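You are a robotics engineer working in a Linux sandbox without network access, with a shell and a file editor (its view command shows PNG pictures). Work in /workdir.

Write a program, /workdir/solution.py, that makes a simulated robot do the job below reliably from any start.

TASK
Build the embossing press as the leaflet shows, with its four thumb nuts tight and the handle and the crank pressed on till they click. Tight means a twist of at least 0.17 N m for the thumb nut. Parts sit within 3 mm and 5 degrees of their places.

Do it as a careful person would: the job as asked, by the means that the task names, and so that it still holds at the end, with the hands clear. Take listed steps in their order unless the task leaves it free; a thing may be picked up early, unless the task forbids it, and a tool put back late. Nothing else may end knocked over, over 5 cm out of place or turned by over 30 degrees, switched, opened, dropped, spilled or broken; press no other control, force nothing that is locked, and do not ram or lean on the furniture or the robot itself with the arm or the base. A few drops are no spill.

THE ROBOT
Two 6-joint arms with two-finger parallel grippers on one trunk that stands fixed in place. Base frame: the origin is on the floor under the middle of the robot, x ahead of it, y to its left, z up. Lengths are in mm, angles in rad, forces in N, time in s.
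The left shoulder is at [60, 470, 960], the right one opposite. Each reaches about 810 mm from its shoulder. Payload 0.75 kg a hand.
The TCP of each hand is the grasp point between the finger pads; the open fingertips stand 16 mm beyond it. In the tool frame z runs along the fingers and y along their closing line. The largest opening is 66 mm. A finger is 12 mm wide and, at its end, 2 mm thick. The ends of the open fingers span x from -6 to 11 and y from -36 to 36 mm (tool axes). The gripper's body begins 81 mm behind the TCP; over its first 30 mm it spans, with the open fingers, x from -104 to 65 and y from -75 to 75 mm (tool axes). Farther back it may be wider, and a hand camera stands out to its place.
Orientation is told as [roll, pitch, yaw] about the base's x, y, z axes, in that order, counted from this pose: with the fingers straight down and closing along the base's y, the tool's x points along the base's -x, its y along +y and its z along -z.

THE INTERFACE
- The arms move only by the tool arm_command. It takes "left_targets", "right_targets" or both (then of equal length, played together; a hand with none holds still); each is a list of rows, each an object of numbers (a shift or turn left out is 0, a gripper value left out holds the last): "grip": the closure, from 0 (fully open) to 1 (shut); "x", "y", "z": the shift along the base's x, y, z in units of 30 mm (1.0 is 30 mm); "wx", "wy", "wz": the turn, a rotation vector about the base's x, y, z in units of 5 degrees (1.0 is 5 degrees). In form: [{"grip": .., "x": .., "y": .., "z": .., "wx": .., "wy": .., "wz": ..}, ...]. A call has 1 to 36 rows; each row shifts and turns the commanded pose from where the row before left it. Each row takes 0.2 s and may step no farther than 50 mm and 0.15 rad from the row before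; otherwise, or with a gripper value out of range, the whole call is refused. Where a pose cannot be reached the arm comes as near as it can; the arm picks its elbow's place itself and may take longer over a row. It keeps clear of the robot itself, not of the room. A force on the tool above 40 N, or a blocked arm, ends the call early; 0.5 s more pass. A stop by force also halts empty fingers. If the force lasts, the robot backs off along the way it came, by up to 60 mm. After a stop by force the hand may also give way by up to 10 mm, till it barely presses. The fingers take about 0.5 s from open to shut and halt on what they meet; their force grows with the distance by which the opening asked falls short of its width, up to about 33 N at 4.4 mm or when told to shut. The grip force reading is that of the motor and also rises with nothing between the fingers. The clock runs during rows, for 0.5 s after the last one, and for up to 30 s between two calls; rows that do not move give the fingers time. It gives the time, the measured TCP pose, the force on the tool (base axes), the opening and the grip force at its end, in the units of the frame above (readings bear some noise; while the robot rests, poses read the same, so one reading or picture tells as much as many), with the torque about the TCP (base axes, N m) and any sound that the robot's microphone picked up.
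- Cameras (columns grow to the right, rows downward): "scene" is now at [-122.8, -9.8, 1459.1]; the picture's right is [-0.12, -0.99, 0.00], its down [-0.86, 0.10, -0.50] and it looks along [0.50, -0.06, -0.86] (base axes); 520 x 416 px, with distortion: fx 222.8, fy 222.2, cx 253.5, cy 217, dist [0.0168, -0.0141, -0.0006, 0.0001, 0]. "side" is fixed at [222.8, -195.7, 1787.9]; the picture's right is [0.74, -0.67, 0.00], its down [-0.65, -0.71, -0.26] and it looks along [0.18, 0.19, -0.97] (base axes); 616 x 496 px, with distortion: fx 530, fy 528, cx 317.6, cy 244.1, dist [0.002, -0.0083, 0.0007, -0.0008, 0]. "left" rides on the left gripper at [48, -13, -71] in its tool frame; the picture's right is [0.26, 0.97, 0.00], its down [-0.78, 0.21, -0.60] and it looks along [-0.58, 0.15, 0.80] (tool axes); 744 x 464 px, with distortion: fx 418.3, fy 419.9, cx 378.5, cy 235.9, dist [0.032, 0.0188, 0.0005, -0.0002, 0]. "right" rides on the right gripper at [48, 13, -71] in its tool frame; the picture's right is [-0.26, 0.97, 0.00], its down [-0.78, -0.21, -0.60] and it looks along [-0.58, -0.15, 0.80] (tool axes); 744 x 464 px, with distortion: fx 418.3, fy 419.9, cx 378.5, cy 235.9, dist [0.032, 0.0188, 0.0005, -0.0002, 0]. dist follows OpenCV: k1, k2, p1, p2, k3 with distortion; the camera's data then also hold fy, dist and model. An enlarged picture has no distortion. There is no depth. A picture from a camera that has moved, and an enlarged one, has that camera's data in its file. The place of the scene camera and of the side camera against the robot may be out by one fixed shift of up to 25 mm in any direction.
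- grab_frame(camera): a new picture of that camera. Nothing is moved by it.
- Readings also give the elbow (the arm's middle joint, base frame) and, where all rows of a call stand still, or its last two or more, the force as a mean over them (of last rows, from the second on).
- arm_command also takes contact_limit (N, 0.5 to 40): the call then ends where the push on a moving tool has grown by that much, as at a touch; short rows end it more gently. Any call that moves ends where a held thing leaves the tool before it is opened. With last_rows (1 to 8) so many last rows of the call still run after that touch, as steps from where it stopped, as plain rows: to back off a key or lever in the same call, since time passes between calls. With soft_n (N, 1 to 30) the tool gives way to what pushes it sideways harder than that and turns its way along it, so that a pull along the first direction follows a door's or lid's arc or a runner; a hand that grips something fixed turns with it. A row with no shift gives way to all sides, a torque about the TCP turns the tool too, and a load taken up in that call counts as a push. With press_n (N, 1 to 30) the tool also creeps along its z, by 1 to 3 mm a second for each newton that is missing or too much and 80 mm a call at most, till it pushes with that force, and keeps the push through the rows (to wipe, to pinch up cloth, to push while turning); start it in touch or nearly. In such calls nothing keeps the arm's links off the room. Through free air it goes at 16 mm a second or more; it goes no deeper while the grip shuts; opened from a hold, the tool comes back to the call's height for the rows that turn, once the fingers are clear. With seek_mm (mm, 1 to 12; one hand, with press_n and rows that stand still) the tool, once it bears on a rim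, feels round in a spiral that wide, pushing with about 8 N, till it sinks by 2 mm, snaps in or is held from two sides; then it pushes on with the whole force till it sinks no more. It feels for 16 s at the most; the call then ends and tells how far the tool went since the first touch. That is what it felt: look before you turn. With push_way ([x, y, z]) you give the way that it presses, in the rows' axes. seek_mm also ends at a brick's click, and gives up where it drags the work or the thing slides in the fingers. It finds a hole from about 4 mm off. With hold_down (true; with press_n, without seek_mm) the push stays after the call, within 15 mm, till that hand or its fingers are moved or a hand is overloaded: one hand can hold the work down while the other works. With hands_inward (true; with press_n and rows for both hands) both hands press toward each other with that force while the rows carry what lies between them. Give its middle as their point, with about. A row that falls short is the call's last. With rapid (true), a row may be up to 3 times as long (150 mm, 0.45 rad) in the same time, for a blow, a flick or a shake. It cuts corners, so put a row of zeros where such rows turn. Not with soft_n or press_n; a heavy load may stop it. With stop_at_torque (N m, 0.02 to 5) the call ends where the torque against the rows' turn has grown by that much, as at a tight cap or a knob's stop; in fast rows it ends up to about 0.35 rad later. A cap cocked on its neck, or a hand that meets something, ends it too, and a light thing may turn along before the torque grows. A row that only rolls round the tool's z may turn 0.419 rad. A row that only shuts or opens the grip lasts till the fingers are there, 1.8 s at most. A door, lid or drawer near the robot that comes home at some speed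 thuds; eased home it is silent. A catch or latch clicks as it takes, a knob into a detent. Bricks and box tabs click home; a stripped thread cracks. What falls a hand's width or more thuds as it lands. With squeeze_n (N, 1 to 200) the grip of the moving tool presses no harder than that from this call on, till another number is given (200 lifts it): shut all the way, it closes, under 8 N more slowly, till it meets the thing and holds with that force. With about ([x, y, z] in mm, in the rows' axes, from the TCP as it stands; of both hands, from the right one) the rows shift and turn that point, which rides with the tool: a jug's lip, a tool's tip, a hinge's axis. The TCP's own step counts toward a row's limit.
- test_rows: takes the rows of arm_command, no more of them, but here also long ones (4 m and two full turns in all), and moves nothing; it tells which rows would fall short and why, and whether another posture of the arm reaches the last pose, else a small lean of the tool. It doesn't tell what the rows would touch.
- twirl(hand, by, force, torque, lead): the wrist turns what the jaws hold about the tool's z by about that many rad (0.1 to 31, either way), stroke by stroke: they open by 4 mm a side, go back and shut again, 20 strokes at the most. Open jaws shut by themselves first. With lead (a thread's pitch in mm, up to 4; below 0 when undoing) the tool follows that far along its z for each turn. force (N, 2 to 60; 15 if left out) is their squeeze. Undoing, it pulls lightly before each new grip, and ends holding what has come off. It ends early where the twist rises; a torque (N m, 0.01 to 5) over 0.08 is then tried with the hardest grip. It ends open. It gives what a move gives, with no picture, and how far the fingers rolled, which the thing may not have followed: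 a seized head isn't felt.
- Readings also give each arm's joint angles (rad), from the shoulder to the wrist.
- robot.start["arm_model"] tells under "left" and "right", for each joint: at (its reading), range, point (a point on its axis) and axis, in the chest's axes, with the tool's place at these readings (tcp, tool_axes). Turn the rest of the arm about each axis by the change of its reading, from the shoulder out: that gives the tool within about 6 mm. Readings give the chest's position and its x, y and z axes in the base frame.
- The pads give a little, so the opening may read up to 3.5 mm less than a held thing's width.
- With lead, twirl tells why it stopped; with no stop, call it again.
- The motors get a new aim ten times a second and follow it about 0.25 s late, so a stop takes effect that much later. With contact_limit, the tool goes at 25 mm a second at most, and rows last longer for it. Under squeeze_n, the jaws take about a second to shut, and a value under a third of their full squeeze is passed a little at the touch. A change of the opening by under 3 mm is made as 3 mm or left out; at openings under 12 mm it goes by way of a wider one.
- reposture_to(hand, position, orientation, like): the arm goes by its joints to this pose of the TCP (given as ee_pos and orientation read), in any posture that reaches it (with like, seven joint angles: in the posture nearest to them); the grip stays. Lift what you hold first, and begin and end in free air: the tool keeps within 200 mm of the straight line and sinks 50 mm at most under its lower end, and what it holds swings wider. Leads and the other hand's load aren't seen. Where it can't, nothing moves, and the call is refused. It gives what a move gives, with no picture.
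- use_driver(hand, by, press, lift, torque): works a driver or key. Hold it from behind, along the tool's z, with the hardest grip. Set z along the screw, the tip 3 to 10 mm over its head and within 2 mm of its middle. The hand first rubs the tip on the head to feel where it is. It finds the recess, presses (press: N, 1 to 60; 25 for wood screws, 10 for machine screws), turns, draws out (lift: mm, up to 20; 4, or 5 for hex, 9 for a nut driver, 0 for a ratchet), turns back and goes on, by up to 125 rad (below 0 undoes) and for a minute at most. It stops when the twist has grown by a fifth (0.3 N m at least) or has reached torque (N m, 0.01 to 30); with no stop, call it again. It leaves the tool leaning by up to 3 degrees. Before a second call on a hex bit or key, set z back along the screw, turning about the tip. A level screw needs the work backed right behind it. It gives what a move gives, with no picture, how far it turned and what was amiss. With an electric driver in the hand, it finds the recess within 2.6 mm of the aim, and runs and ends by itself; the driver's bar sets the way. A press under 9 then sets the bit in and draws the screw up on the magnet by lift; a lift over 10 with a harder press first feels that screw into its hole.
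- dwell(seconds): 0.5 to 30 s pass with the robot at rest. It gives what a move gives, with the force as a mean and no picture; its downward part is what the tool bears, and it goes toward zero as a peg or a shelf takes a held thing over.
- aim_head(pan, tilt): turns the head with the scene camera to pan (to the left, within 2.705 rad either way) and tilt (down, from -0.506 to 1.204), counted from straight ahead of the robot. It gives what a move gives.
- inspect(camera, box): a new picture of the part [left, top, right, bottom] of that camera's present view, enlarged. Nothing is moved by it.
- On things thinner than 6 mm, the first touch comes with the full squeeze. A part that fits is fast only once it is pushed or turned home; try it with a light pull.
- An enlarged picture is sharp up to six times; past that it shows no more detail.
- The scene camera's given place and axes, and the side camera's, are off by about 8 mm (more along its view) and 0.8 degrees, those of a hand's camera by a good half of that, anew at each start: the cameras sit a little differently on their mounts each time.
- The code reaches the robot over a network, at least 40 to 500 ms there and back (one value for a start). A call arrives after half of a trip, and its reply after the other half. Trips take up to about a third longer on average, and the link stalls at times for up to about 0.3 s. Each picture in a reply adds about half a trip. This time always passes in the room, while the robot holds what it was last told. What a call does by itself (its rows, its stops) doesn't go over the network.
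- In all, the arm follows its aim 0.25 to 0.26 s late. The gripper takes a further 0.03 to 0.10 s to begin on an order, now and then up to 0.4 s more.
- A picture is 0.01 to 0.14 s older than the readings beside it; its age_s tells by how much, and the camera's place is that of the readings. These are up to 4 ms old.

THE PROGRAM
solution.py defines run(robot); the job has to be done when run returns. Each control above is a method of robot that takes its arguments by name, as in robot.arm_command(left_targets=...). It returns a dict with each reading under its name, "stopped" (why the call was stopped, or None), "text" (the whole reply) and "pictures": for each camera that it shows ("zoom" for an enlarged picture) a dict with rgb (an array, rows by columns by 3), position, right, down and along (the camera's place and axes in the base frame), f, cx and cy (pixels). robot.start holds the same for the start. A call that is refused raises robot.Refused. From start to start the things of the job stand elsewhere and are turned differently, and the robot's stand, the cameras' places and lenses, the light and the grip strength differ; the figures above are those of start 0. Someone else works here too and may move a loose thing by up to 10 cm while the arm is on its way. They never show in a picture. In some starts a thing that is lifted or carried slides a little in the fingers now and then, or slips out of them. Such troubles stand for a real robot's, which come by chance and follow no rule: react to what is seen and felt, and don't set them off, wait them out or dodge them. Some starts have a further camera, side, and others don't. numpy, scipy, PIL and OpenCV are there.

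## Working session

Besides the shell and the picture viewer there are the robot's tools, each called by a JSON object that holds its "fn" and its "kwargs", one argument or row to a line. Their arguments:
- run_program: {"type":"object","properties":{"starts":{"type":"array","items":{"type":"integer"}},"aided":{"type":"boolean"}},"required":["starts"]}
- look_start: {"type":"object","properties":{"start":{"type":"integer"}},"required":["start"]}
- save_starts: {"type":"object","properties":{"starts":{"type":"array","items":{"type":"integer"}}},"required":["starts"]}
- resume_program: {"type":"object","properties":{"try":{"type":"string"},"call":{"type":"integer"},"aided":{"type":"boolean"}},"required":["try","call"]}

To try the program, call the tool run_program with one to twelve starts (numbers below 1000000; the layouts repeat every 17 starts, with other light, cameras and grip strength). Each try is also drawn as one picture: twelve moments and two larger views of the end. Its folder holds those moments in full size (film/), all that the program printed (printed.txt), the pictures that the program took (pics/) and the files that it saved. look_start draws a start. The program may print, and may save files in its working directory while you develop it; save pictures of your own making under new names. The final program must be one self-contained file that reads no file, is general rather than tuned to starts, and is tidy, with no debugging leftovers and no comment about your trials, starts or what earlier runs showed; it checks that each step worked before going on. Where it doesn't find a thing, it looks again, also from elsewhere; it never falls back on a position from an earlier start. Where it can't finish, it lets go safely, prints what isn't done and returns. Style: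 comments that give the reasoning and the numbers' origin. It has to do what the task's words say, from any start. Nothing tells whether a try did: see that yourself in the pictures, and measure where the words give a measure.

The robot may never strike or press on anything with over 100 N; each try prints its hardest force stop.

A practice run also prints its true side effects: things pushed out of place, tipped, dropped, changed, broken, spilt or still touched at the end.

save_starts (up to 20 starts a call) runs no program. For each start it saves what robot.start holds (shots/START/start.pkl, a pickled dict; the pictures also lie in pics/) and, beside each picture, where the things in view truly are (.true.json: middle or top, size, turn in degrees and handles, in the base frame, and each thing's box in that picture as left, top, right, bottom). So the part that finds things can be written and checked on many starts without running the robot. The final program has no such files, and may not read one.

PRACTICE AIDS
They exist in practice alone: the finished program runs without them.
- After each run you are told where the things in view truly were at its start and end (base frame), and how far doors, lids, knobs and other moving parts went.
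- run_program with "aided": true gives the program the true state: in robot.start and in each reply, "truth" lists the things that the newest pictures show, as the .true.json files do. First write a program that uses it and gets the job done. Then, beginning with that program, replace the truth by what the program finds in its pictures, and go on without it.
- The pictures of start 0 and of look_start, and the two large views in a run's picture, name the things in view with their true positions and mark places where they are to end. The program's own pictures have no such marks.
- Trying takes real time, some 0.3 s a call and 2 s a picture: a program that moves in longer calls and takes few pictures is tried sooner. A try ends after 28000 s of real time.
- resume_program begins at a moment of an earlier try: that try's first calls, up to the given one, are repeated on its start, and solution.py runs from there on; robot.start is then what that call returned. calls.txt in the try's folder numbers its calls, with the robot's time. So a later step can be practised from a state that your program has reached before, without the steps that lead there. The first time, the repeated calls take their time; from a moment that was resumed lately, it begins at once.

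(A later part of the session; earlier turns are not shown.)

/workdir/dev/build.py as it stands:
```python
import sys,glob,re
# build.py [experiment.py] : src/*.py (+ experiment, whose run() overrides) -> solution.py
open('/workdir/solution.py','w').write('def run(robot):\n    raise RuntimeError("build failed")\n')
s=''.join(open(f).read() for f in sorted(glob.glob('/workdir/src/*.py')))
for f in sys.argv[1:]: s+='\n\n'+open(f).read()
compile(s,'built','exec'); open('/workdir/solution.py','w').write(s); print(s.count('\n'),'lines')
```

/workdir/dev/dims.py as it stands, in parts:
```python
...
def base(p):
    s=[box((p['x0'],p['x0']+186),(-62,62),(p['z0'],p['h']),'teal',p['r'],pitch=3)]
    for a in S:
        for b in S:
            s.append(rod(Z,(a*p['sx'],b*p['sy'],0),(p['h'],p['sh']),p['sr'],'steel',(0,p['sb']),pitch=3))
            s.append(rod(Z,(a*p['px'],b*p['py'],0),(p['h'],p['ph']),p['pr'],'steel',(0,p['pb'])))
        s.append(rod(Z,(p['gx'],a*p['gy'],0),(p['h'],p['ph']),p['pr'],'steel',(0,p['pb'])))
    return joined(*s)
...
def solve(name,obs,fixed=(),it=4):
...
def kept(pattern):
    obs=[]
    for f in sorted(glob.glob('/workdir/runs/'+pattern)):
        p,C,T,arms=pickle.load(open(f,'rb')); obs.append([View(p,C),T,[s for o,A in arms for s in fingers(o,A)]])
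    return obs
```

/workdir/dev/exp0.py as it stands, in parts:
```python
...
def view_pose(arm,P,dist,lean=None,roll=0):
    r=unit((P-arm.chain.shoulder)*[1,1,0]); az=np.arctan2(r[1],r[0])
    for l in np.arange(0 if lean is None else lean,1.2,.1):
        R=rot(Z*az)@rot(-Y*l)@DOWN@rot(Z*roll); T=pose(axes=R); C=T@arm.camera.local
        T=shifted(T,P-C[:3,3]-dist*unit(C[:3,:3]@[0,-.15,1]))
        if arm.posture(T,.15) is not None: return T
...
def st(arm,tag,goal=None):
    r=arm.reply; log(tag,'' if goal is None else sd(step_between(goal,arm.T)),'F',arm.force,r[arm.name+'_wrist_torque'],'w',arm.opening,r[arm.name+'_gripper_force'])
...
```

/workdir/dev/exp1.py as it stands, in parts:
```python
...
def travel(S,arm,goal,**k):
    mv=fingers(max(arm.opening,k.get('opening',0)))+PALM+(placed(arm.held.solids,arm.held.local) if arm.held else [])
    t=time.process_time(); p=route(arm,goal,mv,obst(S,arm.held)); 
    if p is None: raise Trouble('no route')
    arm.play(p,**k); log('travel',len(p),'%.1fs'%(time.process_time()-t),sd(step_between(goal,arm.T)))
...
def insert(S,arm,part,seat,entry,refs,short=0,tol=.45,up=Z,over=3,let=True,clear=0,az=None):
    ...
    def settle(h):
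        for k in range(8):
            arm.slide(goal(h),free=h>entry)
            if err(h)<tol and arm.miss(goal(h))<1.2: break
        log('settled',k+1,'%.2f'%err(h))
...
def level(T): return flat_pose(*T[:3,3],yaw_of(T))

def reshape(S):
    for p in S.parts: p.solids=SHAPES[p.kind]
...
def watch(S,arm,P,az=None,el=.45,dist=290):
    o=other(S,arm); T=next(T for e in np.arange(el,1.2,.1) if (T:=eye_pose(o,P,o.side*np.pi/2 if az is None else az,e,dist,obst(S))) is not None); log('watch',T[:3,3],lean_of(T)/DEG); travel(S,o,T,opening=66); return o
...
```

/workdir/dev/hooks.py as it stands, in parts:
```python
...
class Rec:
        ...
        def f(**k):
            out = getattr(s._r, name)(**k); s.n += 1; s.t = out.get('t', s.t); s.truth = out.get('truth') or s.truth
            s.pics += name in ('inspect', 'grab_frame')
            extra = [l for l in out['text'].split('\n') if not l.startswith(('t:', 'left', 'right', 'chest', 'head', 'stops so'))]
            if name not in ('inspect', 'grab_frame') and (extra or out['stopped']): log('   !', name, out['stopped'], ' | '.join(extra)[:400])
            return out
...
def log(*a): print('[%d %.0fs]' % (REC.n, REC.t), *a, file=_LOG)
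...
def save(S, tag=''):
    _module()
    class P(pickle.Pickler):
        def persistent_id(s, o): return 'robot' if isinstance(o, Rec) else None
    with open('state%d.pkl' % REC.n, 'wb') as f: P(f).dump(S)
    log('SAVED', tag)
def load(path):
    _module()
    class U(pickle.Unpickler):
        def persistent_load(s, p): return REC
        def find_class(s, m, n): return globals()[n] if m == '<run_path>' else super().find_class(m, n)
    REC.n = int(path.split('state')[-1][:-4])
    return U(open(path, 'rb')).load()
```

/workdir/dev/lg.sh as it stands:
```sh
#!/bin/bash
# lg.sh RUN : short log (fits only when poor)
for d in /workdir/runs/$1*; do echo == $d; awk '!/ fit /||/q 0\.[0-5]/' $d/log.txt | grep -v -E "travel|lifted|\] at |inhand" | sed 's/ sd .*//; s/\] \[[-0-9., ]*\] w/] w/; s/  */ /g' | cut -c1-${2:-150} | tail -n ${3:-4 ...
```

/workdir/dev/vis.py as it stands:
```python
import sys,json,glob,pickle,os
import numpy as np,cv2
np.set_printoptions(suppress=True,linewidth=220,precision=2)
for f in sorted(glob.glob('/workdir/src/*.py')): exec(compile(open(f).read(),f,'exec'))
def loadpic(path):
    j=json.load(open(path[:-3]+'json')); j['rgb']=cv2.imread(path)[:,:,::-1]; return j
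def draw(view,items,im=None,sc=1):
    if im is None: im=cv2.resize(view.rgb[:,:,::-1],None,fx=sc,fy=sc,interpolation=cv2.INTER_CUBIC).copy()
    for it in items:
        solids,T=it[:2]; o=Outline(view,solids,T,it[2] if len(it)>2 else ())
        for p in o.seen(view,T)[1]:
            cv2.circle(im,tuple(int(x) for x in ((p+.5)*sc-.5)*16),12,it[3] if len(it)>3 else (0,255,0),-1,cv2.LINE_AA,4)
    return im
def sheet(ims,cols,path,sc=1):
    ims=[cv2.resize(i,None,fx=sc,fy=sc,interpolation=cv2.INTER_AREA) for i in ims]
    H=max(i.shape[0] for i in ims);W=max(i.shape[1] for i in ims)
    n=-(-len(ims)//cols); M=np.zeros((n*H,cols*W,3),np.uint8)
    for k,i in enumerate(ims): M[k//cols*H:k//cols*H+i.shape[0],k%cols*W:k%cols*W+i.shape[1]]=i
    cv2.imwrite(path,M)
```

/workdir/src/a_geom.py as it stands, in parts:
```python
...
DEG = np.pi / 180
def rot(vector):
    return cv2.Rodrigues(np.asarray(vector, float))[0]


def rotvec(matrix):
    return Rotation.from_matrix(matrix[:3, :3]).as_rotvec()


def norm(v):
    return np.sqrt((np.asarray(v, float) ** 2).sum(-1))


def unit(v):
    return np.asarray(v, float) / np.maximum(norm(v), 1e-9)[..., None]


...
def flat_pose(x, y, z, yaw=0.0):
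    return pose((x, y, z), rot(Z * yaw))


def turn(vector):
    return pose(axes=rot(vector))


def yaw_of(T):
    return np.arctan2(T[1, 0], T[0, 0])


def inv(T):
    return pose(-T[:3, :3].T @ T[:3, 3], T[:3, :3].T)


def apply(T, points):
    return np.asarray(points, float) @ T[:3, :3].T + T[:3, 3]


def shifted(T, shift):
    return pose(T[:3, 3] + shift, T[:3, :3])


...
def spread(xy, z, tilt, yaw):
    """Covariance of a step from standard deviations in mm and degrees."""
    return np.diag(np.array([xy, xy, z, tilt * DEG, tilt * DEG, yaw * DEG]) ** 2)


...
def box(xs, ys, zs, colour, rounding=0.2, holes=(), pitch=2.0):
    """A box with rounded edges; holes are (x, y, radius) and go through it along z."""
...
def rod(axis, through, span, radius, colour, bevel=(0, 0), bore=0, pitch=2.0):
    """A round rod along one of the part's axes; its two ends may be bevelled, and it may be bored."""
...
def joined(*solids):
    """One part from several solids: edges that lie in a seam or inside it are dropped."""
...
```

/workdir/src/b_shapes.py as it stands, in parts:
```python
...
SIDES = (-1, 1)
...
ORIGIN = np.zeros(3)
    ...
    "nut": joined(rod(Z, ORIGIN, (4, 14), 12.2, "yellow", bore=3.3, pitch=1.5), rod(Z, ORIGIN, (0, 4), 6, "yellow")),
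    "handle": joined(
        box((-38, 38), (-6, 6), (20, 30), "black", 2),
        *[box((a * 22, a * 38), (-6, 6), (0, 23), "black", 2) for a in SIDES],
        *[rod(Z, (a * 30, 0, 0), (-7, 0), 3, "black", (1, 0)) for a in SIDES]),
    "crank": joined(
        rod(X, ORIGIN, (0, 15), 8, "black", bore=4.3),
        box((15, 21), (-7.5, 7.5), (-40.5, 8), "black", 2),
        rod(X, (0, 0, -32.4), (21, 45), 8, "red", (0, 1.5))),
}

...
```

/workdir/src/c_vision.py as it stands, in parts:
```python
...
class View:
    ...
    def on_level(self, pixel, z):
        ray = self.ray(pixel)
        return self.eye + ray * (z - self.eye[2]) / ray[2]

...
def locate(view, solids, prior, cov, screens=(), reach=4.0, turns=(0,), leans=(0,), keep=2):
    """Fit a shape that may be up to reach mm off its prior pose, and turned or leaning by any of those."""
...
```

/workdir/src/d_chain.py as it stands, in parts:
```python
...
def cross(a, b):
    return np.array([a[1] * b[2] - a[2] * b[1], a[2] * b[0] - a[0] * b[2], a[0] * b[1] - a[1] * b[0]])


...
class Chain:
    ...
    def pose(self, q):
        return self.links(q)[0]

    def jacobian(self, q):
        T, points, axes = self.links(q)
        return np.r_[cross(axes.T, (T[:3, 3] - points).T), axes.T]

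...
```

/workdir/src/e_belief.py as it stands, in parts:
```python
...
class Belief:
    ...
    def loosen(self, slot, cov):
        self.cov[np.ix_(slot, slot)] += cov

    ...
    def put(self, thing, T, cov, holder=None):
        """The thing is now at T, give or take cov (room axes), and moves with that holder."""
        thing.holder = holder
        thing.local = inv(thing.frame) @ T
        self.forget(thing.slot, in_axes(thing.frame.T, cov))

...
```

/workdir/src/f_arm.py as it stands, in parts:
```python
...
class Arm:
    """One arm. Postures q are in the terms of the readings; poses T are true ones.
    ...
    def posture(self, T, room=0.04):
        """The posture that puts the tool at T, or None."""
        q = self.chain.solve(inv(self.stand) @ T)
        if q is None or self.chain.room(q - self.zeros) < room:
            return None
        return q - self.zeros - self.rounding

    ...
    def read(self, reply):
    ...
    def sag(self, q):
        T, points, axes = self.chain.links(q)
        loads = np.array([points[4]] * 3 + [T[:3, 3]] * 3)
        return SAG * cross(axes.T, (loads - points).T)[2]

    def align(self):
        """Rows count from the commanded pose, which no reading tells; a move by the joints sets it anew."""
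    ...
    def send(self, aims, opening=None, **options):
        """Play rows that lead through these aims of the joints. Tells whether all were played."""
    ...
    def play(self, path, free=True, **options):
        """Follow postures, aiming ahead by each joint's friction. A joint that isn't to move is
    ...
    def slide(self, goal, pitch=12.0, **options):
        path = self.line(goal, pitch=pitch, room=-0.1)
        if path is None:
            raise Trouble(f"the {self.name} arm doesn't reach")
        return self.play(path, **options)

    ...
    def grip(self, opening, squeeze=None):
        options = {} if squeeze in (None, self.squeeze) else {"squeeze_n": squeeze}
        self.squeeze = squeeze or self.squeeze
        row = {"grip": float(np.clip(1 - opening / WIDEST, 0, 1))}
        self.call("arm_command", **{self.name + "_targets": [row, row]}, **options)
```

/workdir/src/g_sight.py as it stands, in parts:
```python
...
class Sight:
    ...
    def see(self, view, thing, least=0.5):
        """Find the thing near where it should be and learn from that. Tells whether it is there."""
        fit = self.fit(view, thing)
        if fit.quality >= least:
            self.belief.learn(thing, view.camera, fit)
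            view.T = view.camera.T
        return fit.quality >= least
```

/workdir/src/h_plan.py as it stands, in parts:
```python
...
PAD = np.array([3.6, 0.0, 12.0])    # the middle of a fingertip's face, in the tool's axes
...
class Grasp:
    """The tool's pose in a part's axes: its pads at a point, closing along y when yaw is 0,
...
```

```bash
cd /workdir && dev/lg.sh 035 130 50
```

```text
== /workdir/runs/035_start5
[727 995s] aligned [-0. -0.2 0.1 -0.1 -0. -0. ]
[728 996s] watch [ 403.9 -133.6 945.5] 35.51703277895135
[736 1003s] settled 5 0.43
[740 1006s] seated -0.1 [-0.7 0.2 1.9 -0. 0.1 0. ] F [-1. 2.8 7.9] w 22.4 31.0
[742 1006s] fit r base q 0.52 n 18 d [ 0. -0. 0. -0. 0. 0.]
[742 1006s] before release [-0.4 0.2 -0.2 0.1 0.2 -0.2]
[742 1006s] SAVED nut on stud
[744 1013s] ! arm_command stopped in row 20 (left hand): the held thing left the tool; the commanded pose is now the measured one 
[744 1013s] roll 2.80 lag 0.232 [-72.2 18. 122.7] [ 0.7 -1. 0.3] [-0.05, -0.04, -0.05] 0.0
[745 1013s] nut [-64. 27.6 106. ]
[745 1013s] SAVED 
[746 1014s] 252.28688664674212 [-0.05, -0.08, -0.05]
[747 1015s] 253.98205368493674 [0.04, -0.01, -0.04]
[748 1016s] 255.81030026144472 [0.05, -0.03, -0.01]
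[749 1016s] 258.36700509289284 [0.03, -0.02, -0.07]
[750 1017s] 260.9026252628553 [0.07, 0.13, 0.0]
[751 1018s] 263.0380412373513 [0.0, 0.01, -0.01]
```

```bash
cd /workdir
cat > /tmp/e4.py <<'E'
def run(robot):
  try:
    robot=Rec(robot); S=load('/workdir/runs/035_start5/state745.pkl'); L,R=S.arms; base=S.parts[0]; P=S.parts; nut=P[15]; L.held=None
    L.slide(shifted(L.T,Z*60)); L.align(); L.grip(66)
    S.belief.put(nut,base.T@pose((-66,26,102)),spread(.3,1,.5,1),base); S.belief.loosen(base.slot,spread(5,.01,.01,3))
    travel(S,L,view_pose(L,apply(base.T,(0,0,50)),260)); v=L.camera.look(); S.see(v,base); S.see(v,P[14]); S.see(v,nut)
    g=Grasp((0,0,6.5),24,0,0); g.T=turn(np.cross(unit(apply(g.T,L.chain.wrist_in_tool)),Z))@g.T; log(apply(g.T,L.chain.wrist_in_tool))
    def at(a,dz=0):
        T=pose(apply(base.T,(-66,26,nut.local[2,3]+dz))); a0=L.posture(T@g.T,-1)[5]; return T@turn(Z*(a0-a))@g.T
    def roll(b,pitch=.14,dz=0,**k):
        path=[L.posture(at(a,dz),-1) for a in np.linspace(L.q[5],b,int(abs(b-L.q[5])/pitch)+2)[1:]]
        ok=L.play(path,free=False,**k); log('roll %.2f lag %.3f'%(b,b-L.q[5]),apply(inv(base.T)@L.T,PAD),L.force,L.reply['left_wrist_torque'][2],L.opening); return ok and b-L.q[5]<.04 and L.opening>15
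    def look():
        v=R.camera.look(nut.corners,45); S.belief.loosen(base.slot,spread(1,.01,.01,.5)); S.see(v,P[14]); S.belief.put(nut,base.T@pose((-66,26,nut.local[2,3])),spread(.3,1,.5,1),base); S.see(v,nut); log('nut',nut.local[:3,3],base.T[:2,3],yaw_of(base.T)/DEG)
    look(); travel(S,L,at(-2.8,30),opening=36); L.slide(at(-2.8,12)); L.settle(at(-2.8),.7); L.grip(0,15)
    for k in range(24):
        if L.q[5]>1.6:
            L.play([L.q],free=False); L.grip(34); roll(-2.8); look(); L.settle(at(-2.8),.8); L.grip(0)
        ok=roll(min(2.9,L.q[5]+(2.8 if nut.local[2,3]>98.8 else 1.4)),dz=-.5)
        if not ok or abs(L.reply['left_wrist_torque'][2])>.13: break
    look(); save(S)
    for k in range(6):
        L.send([L.chain.solve(L.aim)+[0,0,0,0,0,.02]]); log(L.q[5]*100,L.reply['left_wrist_torque'])
        if abs(L.reply['left_wrist_torque'][2])>.5: break
    robot.grab_frame(camera='right')
  except Exception: log(traceback.format_exc()[-400:])
E
python dev/build.py dev/hooks.py dev/exp0.py dev/exp1.py /tmp/e4.py
```

```text
1326 lines
```

{"fn": "resume_program", "kwargs": {
  "try": "035_start5",
  "call": 745,
  "aided": true
}}

```text
start 5: the program ran to its end; ended at 1042 s after 23 calls; force stops 0; side effects: press nut0 is still touched; picture: runs/036_start5/film.png
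truly, at the start (base frame, mm): press base middle [394.0, -17.0, 795.0], turned -8.0 degrees; side frame middle [550.0, 349.0, 782.0], turned -91.0 degrees; side frame middle [549.0, 291.0, 782.0], turned -91.0 degrees; bronze bearing block middle [464.0, 352.0, 760.0], turned -91.0 degrees; bronze bearing block middle [462.0, 290.0, 760.0], turned -91.0 degrees; bronze bearing block middle [451.0, 225.0, 760.0], turned -146.0 degrees; bronze bearing block middle [465.0, 93.0, 754.0], turned -102.0 degrees; pressure pad middle [394.0, 343.0, 751.0], turned -162.0 degrees; pressure pad middle [397.0, 292.0, 751.0], turned -91.0 degrees; plain steel roller middle [579.0, -353.0, 762.0], turned -1.0 degrees; ribbed brass roller middle [523.0, -343.0, 762.0], turned -1.0 degrees; feed plate middle [350.0, -284.0, 766.0], turned -91.0 degrees; feed plate middle [308.0, -407.0, 764.0], turned 57.0 degrees; gear guard middle [547.0, 227.0, 784.0], turned -91.0 degrees; top bridge middle [443.0, -346.0, 759.0], turned -91.0 degrees; thumb nut middle [336.0, 355.0, 753.0], turned -91.0 degrees
truly, at the end (base frame, mm): press base middle [350.0, -15.0, 795.0], turned 1.0 degrees; side frame middle [426.0, -14.0, 792.0], turned -180.0 degrees; side frame middle [294.0, -15.0, 792.0], turned 0.0 degrees; bronze bearing block middle [294.0, -15.0, 804.0], turned 0.0 degrees; bronze bearing block middle [426.0, -13.0, 804.0], turned -180.0 degrees; bronze bearing block middle [426.0, -14.0, 776.0], turned -179.0 degrees; bronze bearing block middle [294.0, -15.0, 776.0], turned -179.0 degrees; pressure pad middle [293.0, -15.0, 823.0], turned 1.0 degrees; pressure pad middle [426.0, -14.0, 823.0], turned -179.0 degrees; plain steel roller middle [366.0, -14.0, 784.0],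 turned 91.0 degrees; ribbed brass roller middle [356.0, -14.0, 812.0], turned 91.0 degrees; feed plate middle [360.0, -55.0, 776.0], turned -180.0 degrees; feed plate middle [307.0, -407.0, 764.0], turned 57.0 degrees; gear guard middle [271.0, -17.0, 794.0], turned 0.0 degrees; top bridge middle [360.0, -15.0, 833.0], turned 1.0 degrees; thumb nut middle [293.0, 10.0, 849.0], turned 119.0 degrees
```

```bash
cd /workdir && dev/lg.sh 036 130 50
```

```text
== /workdir/runs/036_start5
[750 1022s] [ 0. 0. 218.3]
[751 1022s] nut [-66.3 25.8 102.6] [358.8 -16. ] 0.07908408936669045
[760 1037s] roll 1.43 lag 4.484 [-65.7 24.9 108.9] [-1.5 4.2 0.2] 0.09 23.7
[761 1037s] nut [-66.2 25.8 102.4] [358.5 -15.6] -0.04592571277951439
[761 1037s] SAVED 
[762 1038s] -304.69796136961804 [-0.09, -0.05, -0.04]
[763 1039s] -303.11396603384645 [-0.01, -0.02, 0.0]
[764 1040s] -300.81987441810935 [0.04, -0.02, -0.05]
[765 1040s] -298.8402215370664 [-0.11, -0.1, -0.04]
[766 1041s] -296.6454280338841 [-0.08, -0.13, -0.01]
[767 1042s] -295.1806849643765 [-0.12, -0.09, -0.06]
```

```bash
cd /workdir && python - <<'E'
s=open('/tmp/e4.py').read()
s=s.replace("turn(Z*(a0-a))","turn(Z*(a-a0))").replace("(-2.8","(2.8").replace("L.q[5]>1.6","L.q[5]<-1.6").replace("min(2.9,L.q[5]+(","max(-2.9,L.q[5]-(").replace("ok and b-L.q[5]<.04","ok and L.q[5]-b<.04").replace("0,0,0,0,0,.02","0,0,0,0,0,-.02")
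open('/tmp/e4.py','w').write(s)
E
python dev/build.py dev/hooks.py dev/exp0.py dev/exp1.py /tmp/e4.py
```

```text
1326 lines
```

{"fn": "resume_program", "kwargs": {
  "try": "035_start5",
  "call": 745,
  "aided": true
}}

```text
start 5: the program ran to its end; ended at 1196 s after 82 calls; force stops 0; side effects: press nut0 is still touched; picture: runs/037_start5/film.png
truly, at the start (base frame, mm): press base middle [394.0, -17.0, 795.0], turned -8.0 degrees; side frame middle [550.0, 349.0, 782.0], turned -91.0 degrees; side frame middle [549.0, 291.0, 782.0], turned -91.0 degrees; bronze bearing block middle [464.0, 352.0, 760.0], turned -91.0 degrees; bronze bearing block middle [462.0, 290.0, 760.0], turned -91.0 degrees; bronze bearing block middle [451.0, 225.0, 760.0], turned -146.0 degrees; bronze bearing block middle [465.0, 93.0, 754.0], turned -102.0 degrees; pressure pad middle [394.0, 343.0, 751.0], turned -162.0 degrees; pressure pad middle [397.0, 292.0, 751.0], turned -91.0 degrees; plain steel roller middle [579.0, -353.0, 762.0], turned -1.0 degrees; ribbed brass roller middle [523.0, -343.0, 762.0], turned -1.0 degrees; feed plate middle [350.0, -284.0, 766.0], turned -91.0 degrees; feed plate middle [308.0, -407.0, 764.0], turned 57.0 degrees; gear guard middle [547.0, 227.0, 784.0], turned -91.0 degrees; top bridge middle [443.0, -346.0, 759.0], turned -91.0 degrees; thumb nut middle [336.0, 355.0, 753.0], turned -91.0 degrees
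truly, at the end (base frame, mm): press base middle [349.0, -14.0, 795.0], turned 0.0 degrees; side frame middle [425.0, -14.0, 792.0], turned 180.0 degrees; side frame middle [293.0, -14.0, 792.0], turned 0.0 degrees; bronze bearing block middle [294.0, -13.0, 804.0], turned 0.0 degrees; bronze bearing block middle [425.0, -13.0, 804.0], turned 180.0 degrees; pressure pad middle [293.0, -14.0, 823.0], turned 0.0 degrees; pressure pad middle [425.0, -13.0, 823.0], turned 180.0 degrees; plain steel roller middle [365.0, -13.0, 784.0], turned 90.0 degrees; ribbed brass roller middle [356.0, -13.0, 812.0], turned 90.0 degrees; feed plate middle [359.0, -54.0, 776.0], turned 180.0 degrees; feed plate middle [307.0, -407.0, 764.0], turned 57.0 degrees; gear guard middle [271.0, -15.0, 794.0], turned 0.0 degrees; top bridge middle [359.0, -14.0, 833.0], turned 0.0 degrees; thumb nut middle [292.0, 12.0, 844.0], turned -61.0 degrees; thumb nut middle [333.0, 294.0, 753.0], turned -91.0 degrees; thumb nut middle [331.0, 232.0, 753.0], turned -91.0 degrees
```

```bash
cd /workdir && dev/lg.sh 037 130 50
```

```text
== /workdir/runs/037_start5
[750 1022s] [ 0. 0. 218.3]
[751 1022s] nut [-66.3 25.8 102.6] [358.8 -15.9] 0.11730756787643445
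[760 1041s] roll -0.01 lag 0.004 [-66.4 26.2 108.8] [-0.2 1.2 0.6] 0.0 22.7
[761 1046s] roll -2.81 lag 0.004 [-65.5 25.4 108.2] [ 1.4 -2.2 -2. ] 0.05 22.7
[765 1058s] roll 2.80 lag 0.010 [-66.8 26. 108.5] [ 0.2 0.4 -1.5] -0.01 33.6
[766 1058s] nut [-66.2 25.7 101.8] [358.9 -16. ] 0.1753478688694197
[769 1066s] roll -0.00 lag 0.003 [-66.6 26.5 108.3] [-0.2 1.4 -1.6] 0.02 22.7
[770 1070s] roll -2.81 lag 0.009 [-65.6 25.5 107.5] [ 2.1 -5.4 0.6] 0.06 22.7
[774 1082s] roll 2.80 lag 0.005 [-66.7 26.5 108.8] [ 0.1 0.9 -1.1] 0.01 33.6
[775 1082s] nut [-66.1 25.9 100.9] [358.8 -15.9] 0.21932206464037846
[778 1089s] roll -0.01 lag 0.002 [-65.7 25.2 107. ] [ 1.8 -3. -7.4] -0.03 22.7
[779 1094s] roll -2.81 lag 0.001 [-66.6 26.4 106.7] [ 0.2 0.4 -9.5] 0.03 22.7
[783 1105s] roll 2.80 lag 0.005 [-66.2 26. 106.7] [ 0.9 -3. 0.4] -0.01 33.6
[784 1105s] nut [-66.2 25.8 100.1] [358.9 -15.8] 0.2730021277452442
[786 1112s] roll -0.01 lag 0.003 [-65.9 25.8 106.8] [ 0.1 -2.6 0. ] 0.02 22.7
[787 1117s] roll -2.81 lag 0.004 [-66.4 26.2 106.3] [-1.1 0.5 -2.5] 0.05 22.7
[791 1129s] roll 2.80 lag 0.011 [-67.1 25.4 106.2] [ 0.6 -1.6 -0.2] -0.03 33.6
[792 1129s] nut [-66.1 25.9 99.2] [358.8 -15.7] 0.2616759433326989
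[795 1136s] roll -0.01 lag 0.003 [-65.1 25.8 104.2] [ 2.3 -1.7 0.7] 0.01 22.4
[796 1141s] roll -2.81 lag 0.002 [-67.9 28.8 103.9] [-1.8 3.5 2.8] 0.05 22.4
[800 1152s] roll 2.80 lag 0.007 [-67.1 25.6 106.4] [ 1.2 -2.6 -0.5] 0.0 34.6
[801 1152s] nut [-66.1 25.8 98.4] [358. -14.7] -0.409008561064415
[806 1160s] roll 1.39 lag -0.004 [-64.9 26.4 105.2] [ 2.3 -2.4 -1. ] 0.04 22.4
[807 1162s] roll -0.00 lag 0.003 [-65.4 24.9 105.1] [ 1.4 -3.8 0.4] -0.01 22.4
[808 1165s] roll -1.40 lag 0.014 [-67. 25.1 104.9] [ 1.2 -2.5 -0.3] 0.01 22.4
[809 1168s] roll -2.82 lag 0.005 [-67. 26.5 104.8] [ 1.5 -2.1 4.1] 0.04 22.4
[813 1180s] roll 2.80 lag 0.014 [-67.1 24.9 104.8] [ 1.1 -2.8 -0.6] -0.01 33.6
[814 1180s] nut [-66. 25.9 97.5] [358. -14.6] -0.4206173740021286
[817 1185s] roll 1.39 lag 0.002 [-65.6 26.3 104.2] [ 0.6 -0.2 -6.7] 0.01 22.7
[818 1188s] roll -0.01 lag 0.003 [-65.7 25.7 104.3] [ 1.5 -2.2 -8.2] 0.03 22.7
[819 1191s] roll -1.41 lag -0.012 [-64.5 27.1 104. ] [ 0.5 -0.6 -1.7] 0.22 23.7
[820 1191s] nut [-66.1 25.9 97. ] [357.9 -14.4] -0.35957782281300055
[820 1191s] SAVED 
[821 1192s] -142.47434680270595 [0.01, -0.05, 0.22]
[822 1193s] -144.05428467760018 [-0.16, -0.05, 0.17]
[823 1194s] -146.56078244986307 [-0.13, -0.01, 0.21]
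[824 1195s] -148.36259747685955 [0.14, 0.0, 0.2]
[825 1195s] -150.30429702381784 [-0.1, -0.04, 0.17]
[826 1196s] -152.32751626573938 [0.17, 0.03, 0.12]
```

```bash
cd /workdir; cat > /tmp/d.py <<'E'
import sys; sys.path.insert(0,'/workdir/dev')
from dims import *
import dims
def handle(p): return joined(box((-p['l'],p['l']),(-p['w'],p['w']),(p['u'],p['h']),'black',2.5),*[box((a*p['i'],a*p['o']),(-p['v'],p['v']),(0,p['u']+2),'black',1.2) for a in S],*[rod(Z,(a*30,0,0),(-p['p'],0),p['pr'],'black',(.3,0)) for a in S])
def crank(p): return joined(rod(X,O,(0,p['h']),p['hr'],'black',bore=4.3),box((p['h'],p['a']),(-p['w'],p['w']),(-p['y1'],p['y0']),'black',2),rod(X,(0,0,-p['ky']),(p['a'],p['k']),p['kr'],'red',(0,1.5)))
dims.handle,dims.crank=handle,crank
P['handle']=dict(l=38,w=7,u=20,h=30,i=22.5,o=37.5,v=7,p=7,pr=2.8); P['crank']=dict(h=15,hr=8,a=21,y0=8,y1=40,w=7.5,ky=32,k=45,kr=8)
a=kept('028_start5/k/x*'); b=kept('029_start5/k/x*')
def search(name,v,px,z,R0):
    sol=getattr(dims,name)(P[name]); c=np.mean([s.middle for s in sol],0); best=None
    for y in range(0,360,20):
        T=flat_pose(*v.on_level(px,z),y*DEG)@pose(axes=R0)@pose(-c); f=locate(v,sol,T,spread(10,1,1,8),reach=20,turns=(-.12,0,.12),keep=1)
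        if best is None or f.quality>best.quality: best=f
    print(name,best.quality,best.T[:3,3],rotvec(best.T)); return best.T
Tc=search('crank',a[1][0],(235,255),754,rot(X*np.pi/2)); Th=search('handle',a[3][0],(315,275),747,rot(X*np.pi/2))
oc=[[a[1][0],Tc],[b[1][0],Tc,b[1][2]]]; oh=[[a[3][0],Th],[a[4][0],Th],[b[0][0],Th,b[0][2]]]
for n,o in (('crank',oc),('handle',oh)):
    for x in o: x[1]=locate(x[0],getattr(dims,n)(P[n]),x[1],spread(2,1,1,2)).T
    solve(n,o,('hr',),it=4); print([x[1][:3,3] for x in o])
pickle.dump((Tc,Th),open('/workdir/dev/ch5.pkl','wb'))
sheet([draw(x[0],[(getattr(dims,n)(P[n]),x[1])]) for n,o in (('crank',oc),('handle',oh[::2])) for x in o],2,'/workdir/v/m.jpg',.9)
E
python /tmp/d.py
```

```text
crank 0.811714375925834 [412.09 217.22 754.64] [-0.02  2.23  2.2 ]
handle 0.7227040225529534 [664.03 238.3  747.86] [ 0.68 -1.84 -1.78]
crank h=14.26(0.19) a=20.26(0.20) y0=8.03(0.13) y1=40.83(0.28) w=7.73(0.29) ky=33.08(0.23) k=44.26(0.28) kr=7.76(0.06) q [0.97 0.99]
[array([412.28, 217.01, 754.07]), array([413.07, 216.32, 753.2 ])]
handle l=38.35(0.10) w=6.91(0.17) u=21.42(0.13) h=31.22(0.11) i=22.32(0.07) o=37.87(0.09) v=6.96(0.10) p=6.58(0.10) pr=2.81(0.06) q [0.95 0.96 0.93]
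[array([664.19, 237.29, 748.92]), array([664.61, 237.01, 746.92]), array([664.39, 237.38, 748.24])]
```

View /workdir/v/m.jpg

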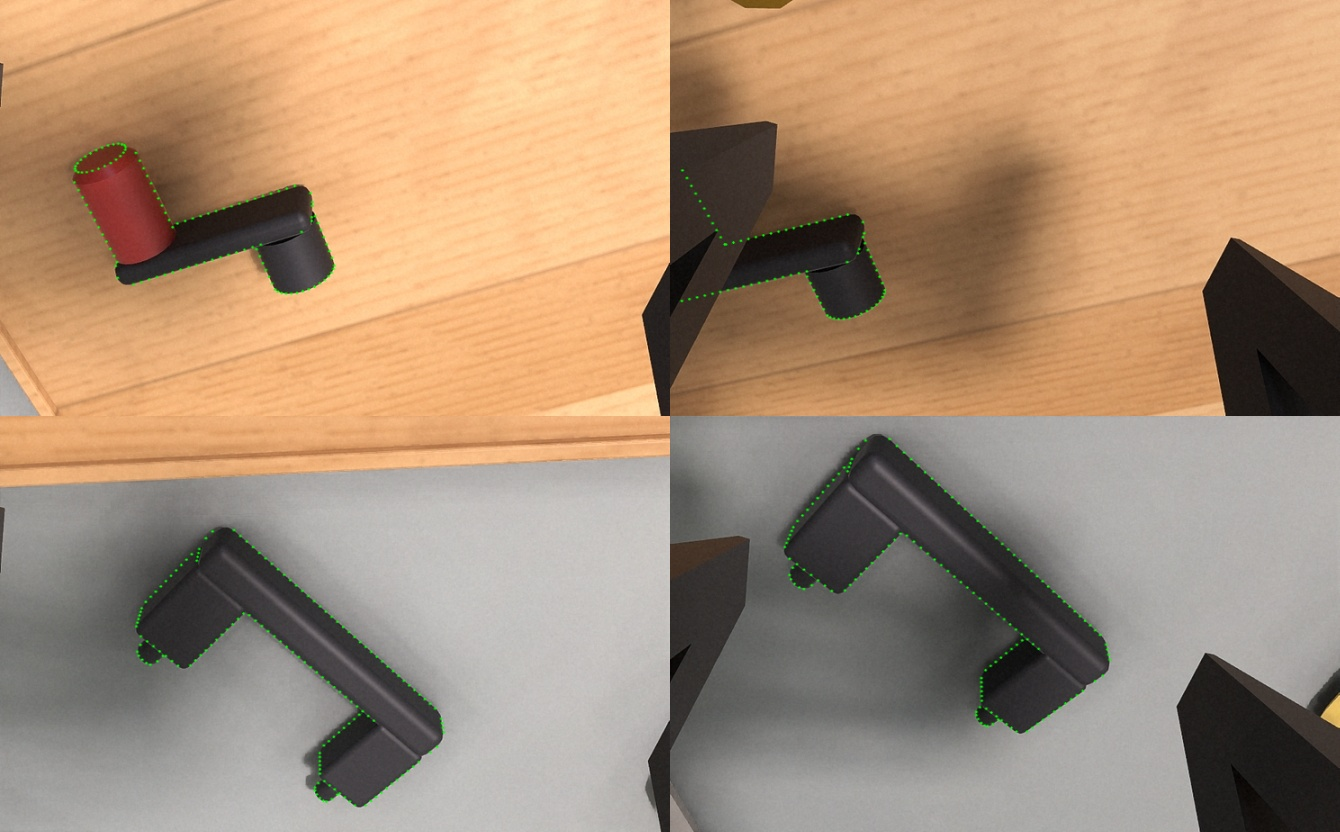

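```bash
cd /workdir && python - <<'E'
s=open('src/b_shapes.py').read()
a=s.index('    "handle": joined('); b=s.index('}\n\nTIP')
s=s[:a]+'''    "handle": joined(
        box((-38.2, 38.2), (-7, 7), (21.3, 31), "black", 2.5),
        *[box((a * 22.2, a * 37.8), (-7, 7), (0, 23.3), "black", 1.2) for a in SIDES],
        *[rod(Z, (a * 30, 0, 0), (-6.5, 0), 2.8, "black", (0.3, 0)) for a in SIDES]),
    "crank": joined(
        rod(X, ORIGIN, (0, 14.2), 8, "black", bore=4.3),
        box((14.2, 20.2), (-7.8, 7.8), (-41, 8), "black", 2),
        rod(X, (0, 0, -33), (20.2, 44.2), 7.8, "red", (0, 1.5))),
'''+s[b:]
open('src/b_shapes.py','w').write(s)
E
cat > /tmp/e4.py <<'E'
KJ=np.array([43,265,227,78,37,10.4])*1e3
DATA=[]
_send=Arm.send
def _send2(self,aims,*a,**k):
    ok=_send(self,aims,*a,**k); DATA.append((self.name,self.chain.solve(self.aim)-self.q-self.sag(self.q),self.chain.jacobian(self.q).T@np.r_[self.force,1e3*np.array(self.reply[self.name+'_wrist_torque'])])); pickle.dump(DATA,open('k.pkl','wb')); return ok
Arm.send=_send2
def lean_on(arm,q,F,M=(0,0,0)): return q+arm.sag(q)+arm.bias+arm.chain.jacobian(q).T@np.r_[F,M]/KJ
def run(robot):
  try:
    robot=Rec(robot); S=load('/workdir/runs/037_start5/state820.pkl'); L,R=S.arms; base=S.parts[0]; P=S.parts; nut=P[15]; reshape(S)
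    def where(cam,sd_=2,a=2):
        v=cam.look(base.corners); S.belief.loosen(base.slot,spread(sd_,.01,.01,a)); S.see(v,P[14]); S.see(v,base); log('base',base.T[:2,3],'%.1f'%(yaw_of(base.T)/DEG))
    L.grip(0,200); ts=[]
    for k in range(22):
        L.send([L.chain.solve(L.aim)+[0,0,0,0,0,-.035]]); ts.append((L.reply['left_wrist_torque'][2],L.opening))
    log(ts); where(R.camera); L.play([L.q],free=False); L.grip(36); L.slide(shifted(L.T,Z*50)); R.align(); watch(S,R,apply(base.T,(0,0,50)),1.7,.6,380)
    g=Grasp((0,0,94),44,0); g=min((Grasp((0,0,94),44,a) for a in (0,np.pi)),key=lambda g:abs(R.posture(base.T@g.T)[5]+1))
    travel(S,R,shifted(base.T@g.T,Z*35),opening=60); R.settle(shifted(base.T@g.T,Z*15),1); R.settle(base.T@g.T,1); R.grip(0,200); st(R,'shut'); T=base.T
    for k in range(1,9):
        goal=flat_pose(*(T[:2,3]+(np.array([360,-20])-T[:2,3])*k/8),740,k/8*122*DEG); R.slide(goal@g.T,free=False); st(R,'turn',goal@g.T)
    base.local=level(R.T@inv(g.T)); base.local[2,3]=740; where(L.camera,5,6); R.play([R.q],free=False); q=R.q.copy(); T=R.T; r=unit((T[:3,3]-R.chain.shoulder)*[1,1,0])
    for f in (4,8,12,16,20):
        R.send([lean_on(R,q,-r*f)]*2); st(R,'pull %d'%f,T)
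        if norm(R.T[:3,3]-T[:3,3])>5: break
    R.play([R.q],free=False); R.grip(60); R.slide(shifted(R.T,Z*50)); where(L.camera,5,3); save(S)
  except Exception: log(traceback.format_exc()[-400:])
E
python dev/build.py dev/hooks.py dev/exp0.py dev/exp1.py /tmp/e4.py
```

```text
1326 lines
```

{"fn": "resume_program", "kwargs": {
  "try": "037_start5",
  "call": 820,
  "aided": true
}}

```text
start 5: the program ran to its end; ended at 1234 s after 40 calls; force stops 0; side effects: press bridge is still touched; picture: runs/038_start5/film.png
truly, at the start (base frame, mm): press base middle [394.0, -17.0, 795.0], turned -8.0 degrees; side frame middle [550.0, 349.0, 782.0], turned -91.0 degrees; side frame middle [549.0, 291.0, 782.0], turned -91.0 degrees; bronze bearing block middle [464.0, 352.0, 760.0], turned -91.0 degrees; bronze bearing block middle [462.0, 290.0, 760.0], turned -91.0 degrees; bronze bearing block middle [451.0, 225.0, 760.0], turned -146.0 degrees; bronze bearing block middle [465.0, 93.0, 754.0], turned -102.0 degrees; pressure pad middle [394.0, 343.0, 751.0], turned -162.0 degrees; pressure pad middle [397.0, 292.0, 751.0], turned -91.0 degrees; plain steel roller middle [579.0, -353.0, 762.0], turned -1.0 degrees; ribbed brass roller middle [523.0, -343.0, 762.0], turned -1.0 degrees; feed plate middle [350.0, -284.0, 766.0], turned -91.0 degrees; feed plate middle [308.0, -407.0, 764.0], turned 57.0 degrees; gear guard middle [547.0, 227.0, 784.0], turned -91.0 degrees; top bridge middle [443.0, -346.0, 759.0], turned -91.0 degrees; thumb nut middle [336.0, 355.0, 753.0], turned -91.0 degrees
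truly, at the end (base frame, mm): press base middle [354.0, -26.0, 795.0], turned 15.0 degrees; side frame middle [427.0, -6.0, 792.0], turned -165.0 degrees; side frame middle [299.0, -40.0, 792.0], turned 15.0 degrees; bronze bearing block middle [300.0, -39.0, 804.0], turned 15.0 degrees; bronze bearing block middle [427.0, -5.0, 804.0], turned -165.0 degrees; bronze bearing block middle [300.0, -40.0, 776.0], turned -165.0 degrees; pressure pad middle [299.0, -40.0, 823.0], turned 15.0 degrees; pressure pad middle [427.0, -5.0, 823.0], turned -165.0 degrees; plain steel roller middle [369.0, -21.0, 784.0], turned 105.0 degrees; ribbed brass roller middle [360.0, -23.0, 812.0], turned 105.0 degrees; feed plate middle [373.0, -62.0, 776.0], turned -165.0 degrees; feed plate middle [307.0, -407.0, 764.0], turned 57.0 degrees; gear guard middle [278.0, -46.0, 794.0], turned 15.0 degrees; top bridge middle [362.0, -23.0, 833.0], turned 16.0 degrees; thumb nut middle [292.0, -15.0, 844.0], turned -53.0 degrees; thumb nut middle [333.0, 294.0, 753.0], turned -91.0 degrees
```

```bash
cd /workdir && grep -v -E " fit |travel" runs/038_start5/log.txt | sed 's/  */ /g' | cut -c1-400 | head -40; python - <<'E'
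import pickle,numpy as np
D=pickle.load(open('/workdir/runs/038_start5/k.pkl','rb'))
e=np.array([d[1] for d in D]); t=np.array([d[2] for d in D])/1e3
for j in range(6):
    p=np.polyfit(e[:,j],t[:,j],1); print(j,p.round(2),np.std(t[:,j]-np.polyval(p,e[:,j])).round(2),np.ptp(t[:,j]).round(2))
E
```

```text
[843 1210s] [(0.33, 23.4), (0.34, 23.4), (0.32, 23.7), (0.31, 23.7), (0.35, 23.7), (0.23, 24.0), (0.24, 24.0), (0.21, 24.0), (0.17, 23.7), (0.13, 23.7), (0.15, 23.7), (0.08, 23.4), (0.04, 23.4), (0.04, 23.0), (0.02, 23.0), (0.0, 22.7), (0.14, 22.4), (0.19, 22.4), (0.25, 22.4), (0.34, 22.4), (0.36, 22.4), (0.46, 22.4)]
[844 1210s] base [358.4 -14.5] -0.2
[848 1215s] watch [327.5 215. 962.9] 27.53646723326567
[857 1229s] shut F [-1. -3.5 0.5] [0.09, 0.11, 0.02] w 43.5 30.9
[858 1230s] turn [ 1.8 1.6 -0. 0.4 0.1 -7.8] F [ 5.5 11.4 -1.7] [-0.09, 0.08, -1.18] w 45.1 31.0
[859 1232s] turn [ 1.7 0.3 0. 0.5 0.2 -8.7] F [4.2 9.1 0.4] [-0.03, 0.14, -1.32] w 48.0 30.7
[860 1234s] turn [ 6.6 -4.4 -0.2 0.2 0.1 -11.9] F [4.3 7.9 1.1] [-0.07, 0.06, -1.75] w 49.3 30.7
[860 1234s] 0, in run
 goal=flat_pose(*(T[:2,3]+(np.array([360,-20])-T[:2,3])*k/8),740,k/8*122*DEG); R.slide(goal@g.T,free=False); st(R,'turn',goal@g.T)
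 ~~~~~~~^^^^^^^^^^^^^^^^^^^^^
 File "solution.py", line 863, in slide
 raise Trouble(f"the {self.name} arm doesn't reach")
<run_path>.Trouble: the right arm doesn't reach

0 [-54.72  -0.08] 0.26 1.61
1 [-4.27  0.1 ] 1.17 4.79
2 [-160.78   -0.39] 1.02 4.92
3 [-42.99   0.1 ] 0.13 0.83
4 [-2.35 -0.4 ] 0.73 3.73
5 [-8.57  0.04] 0.04 1.77
```

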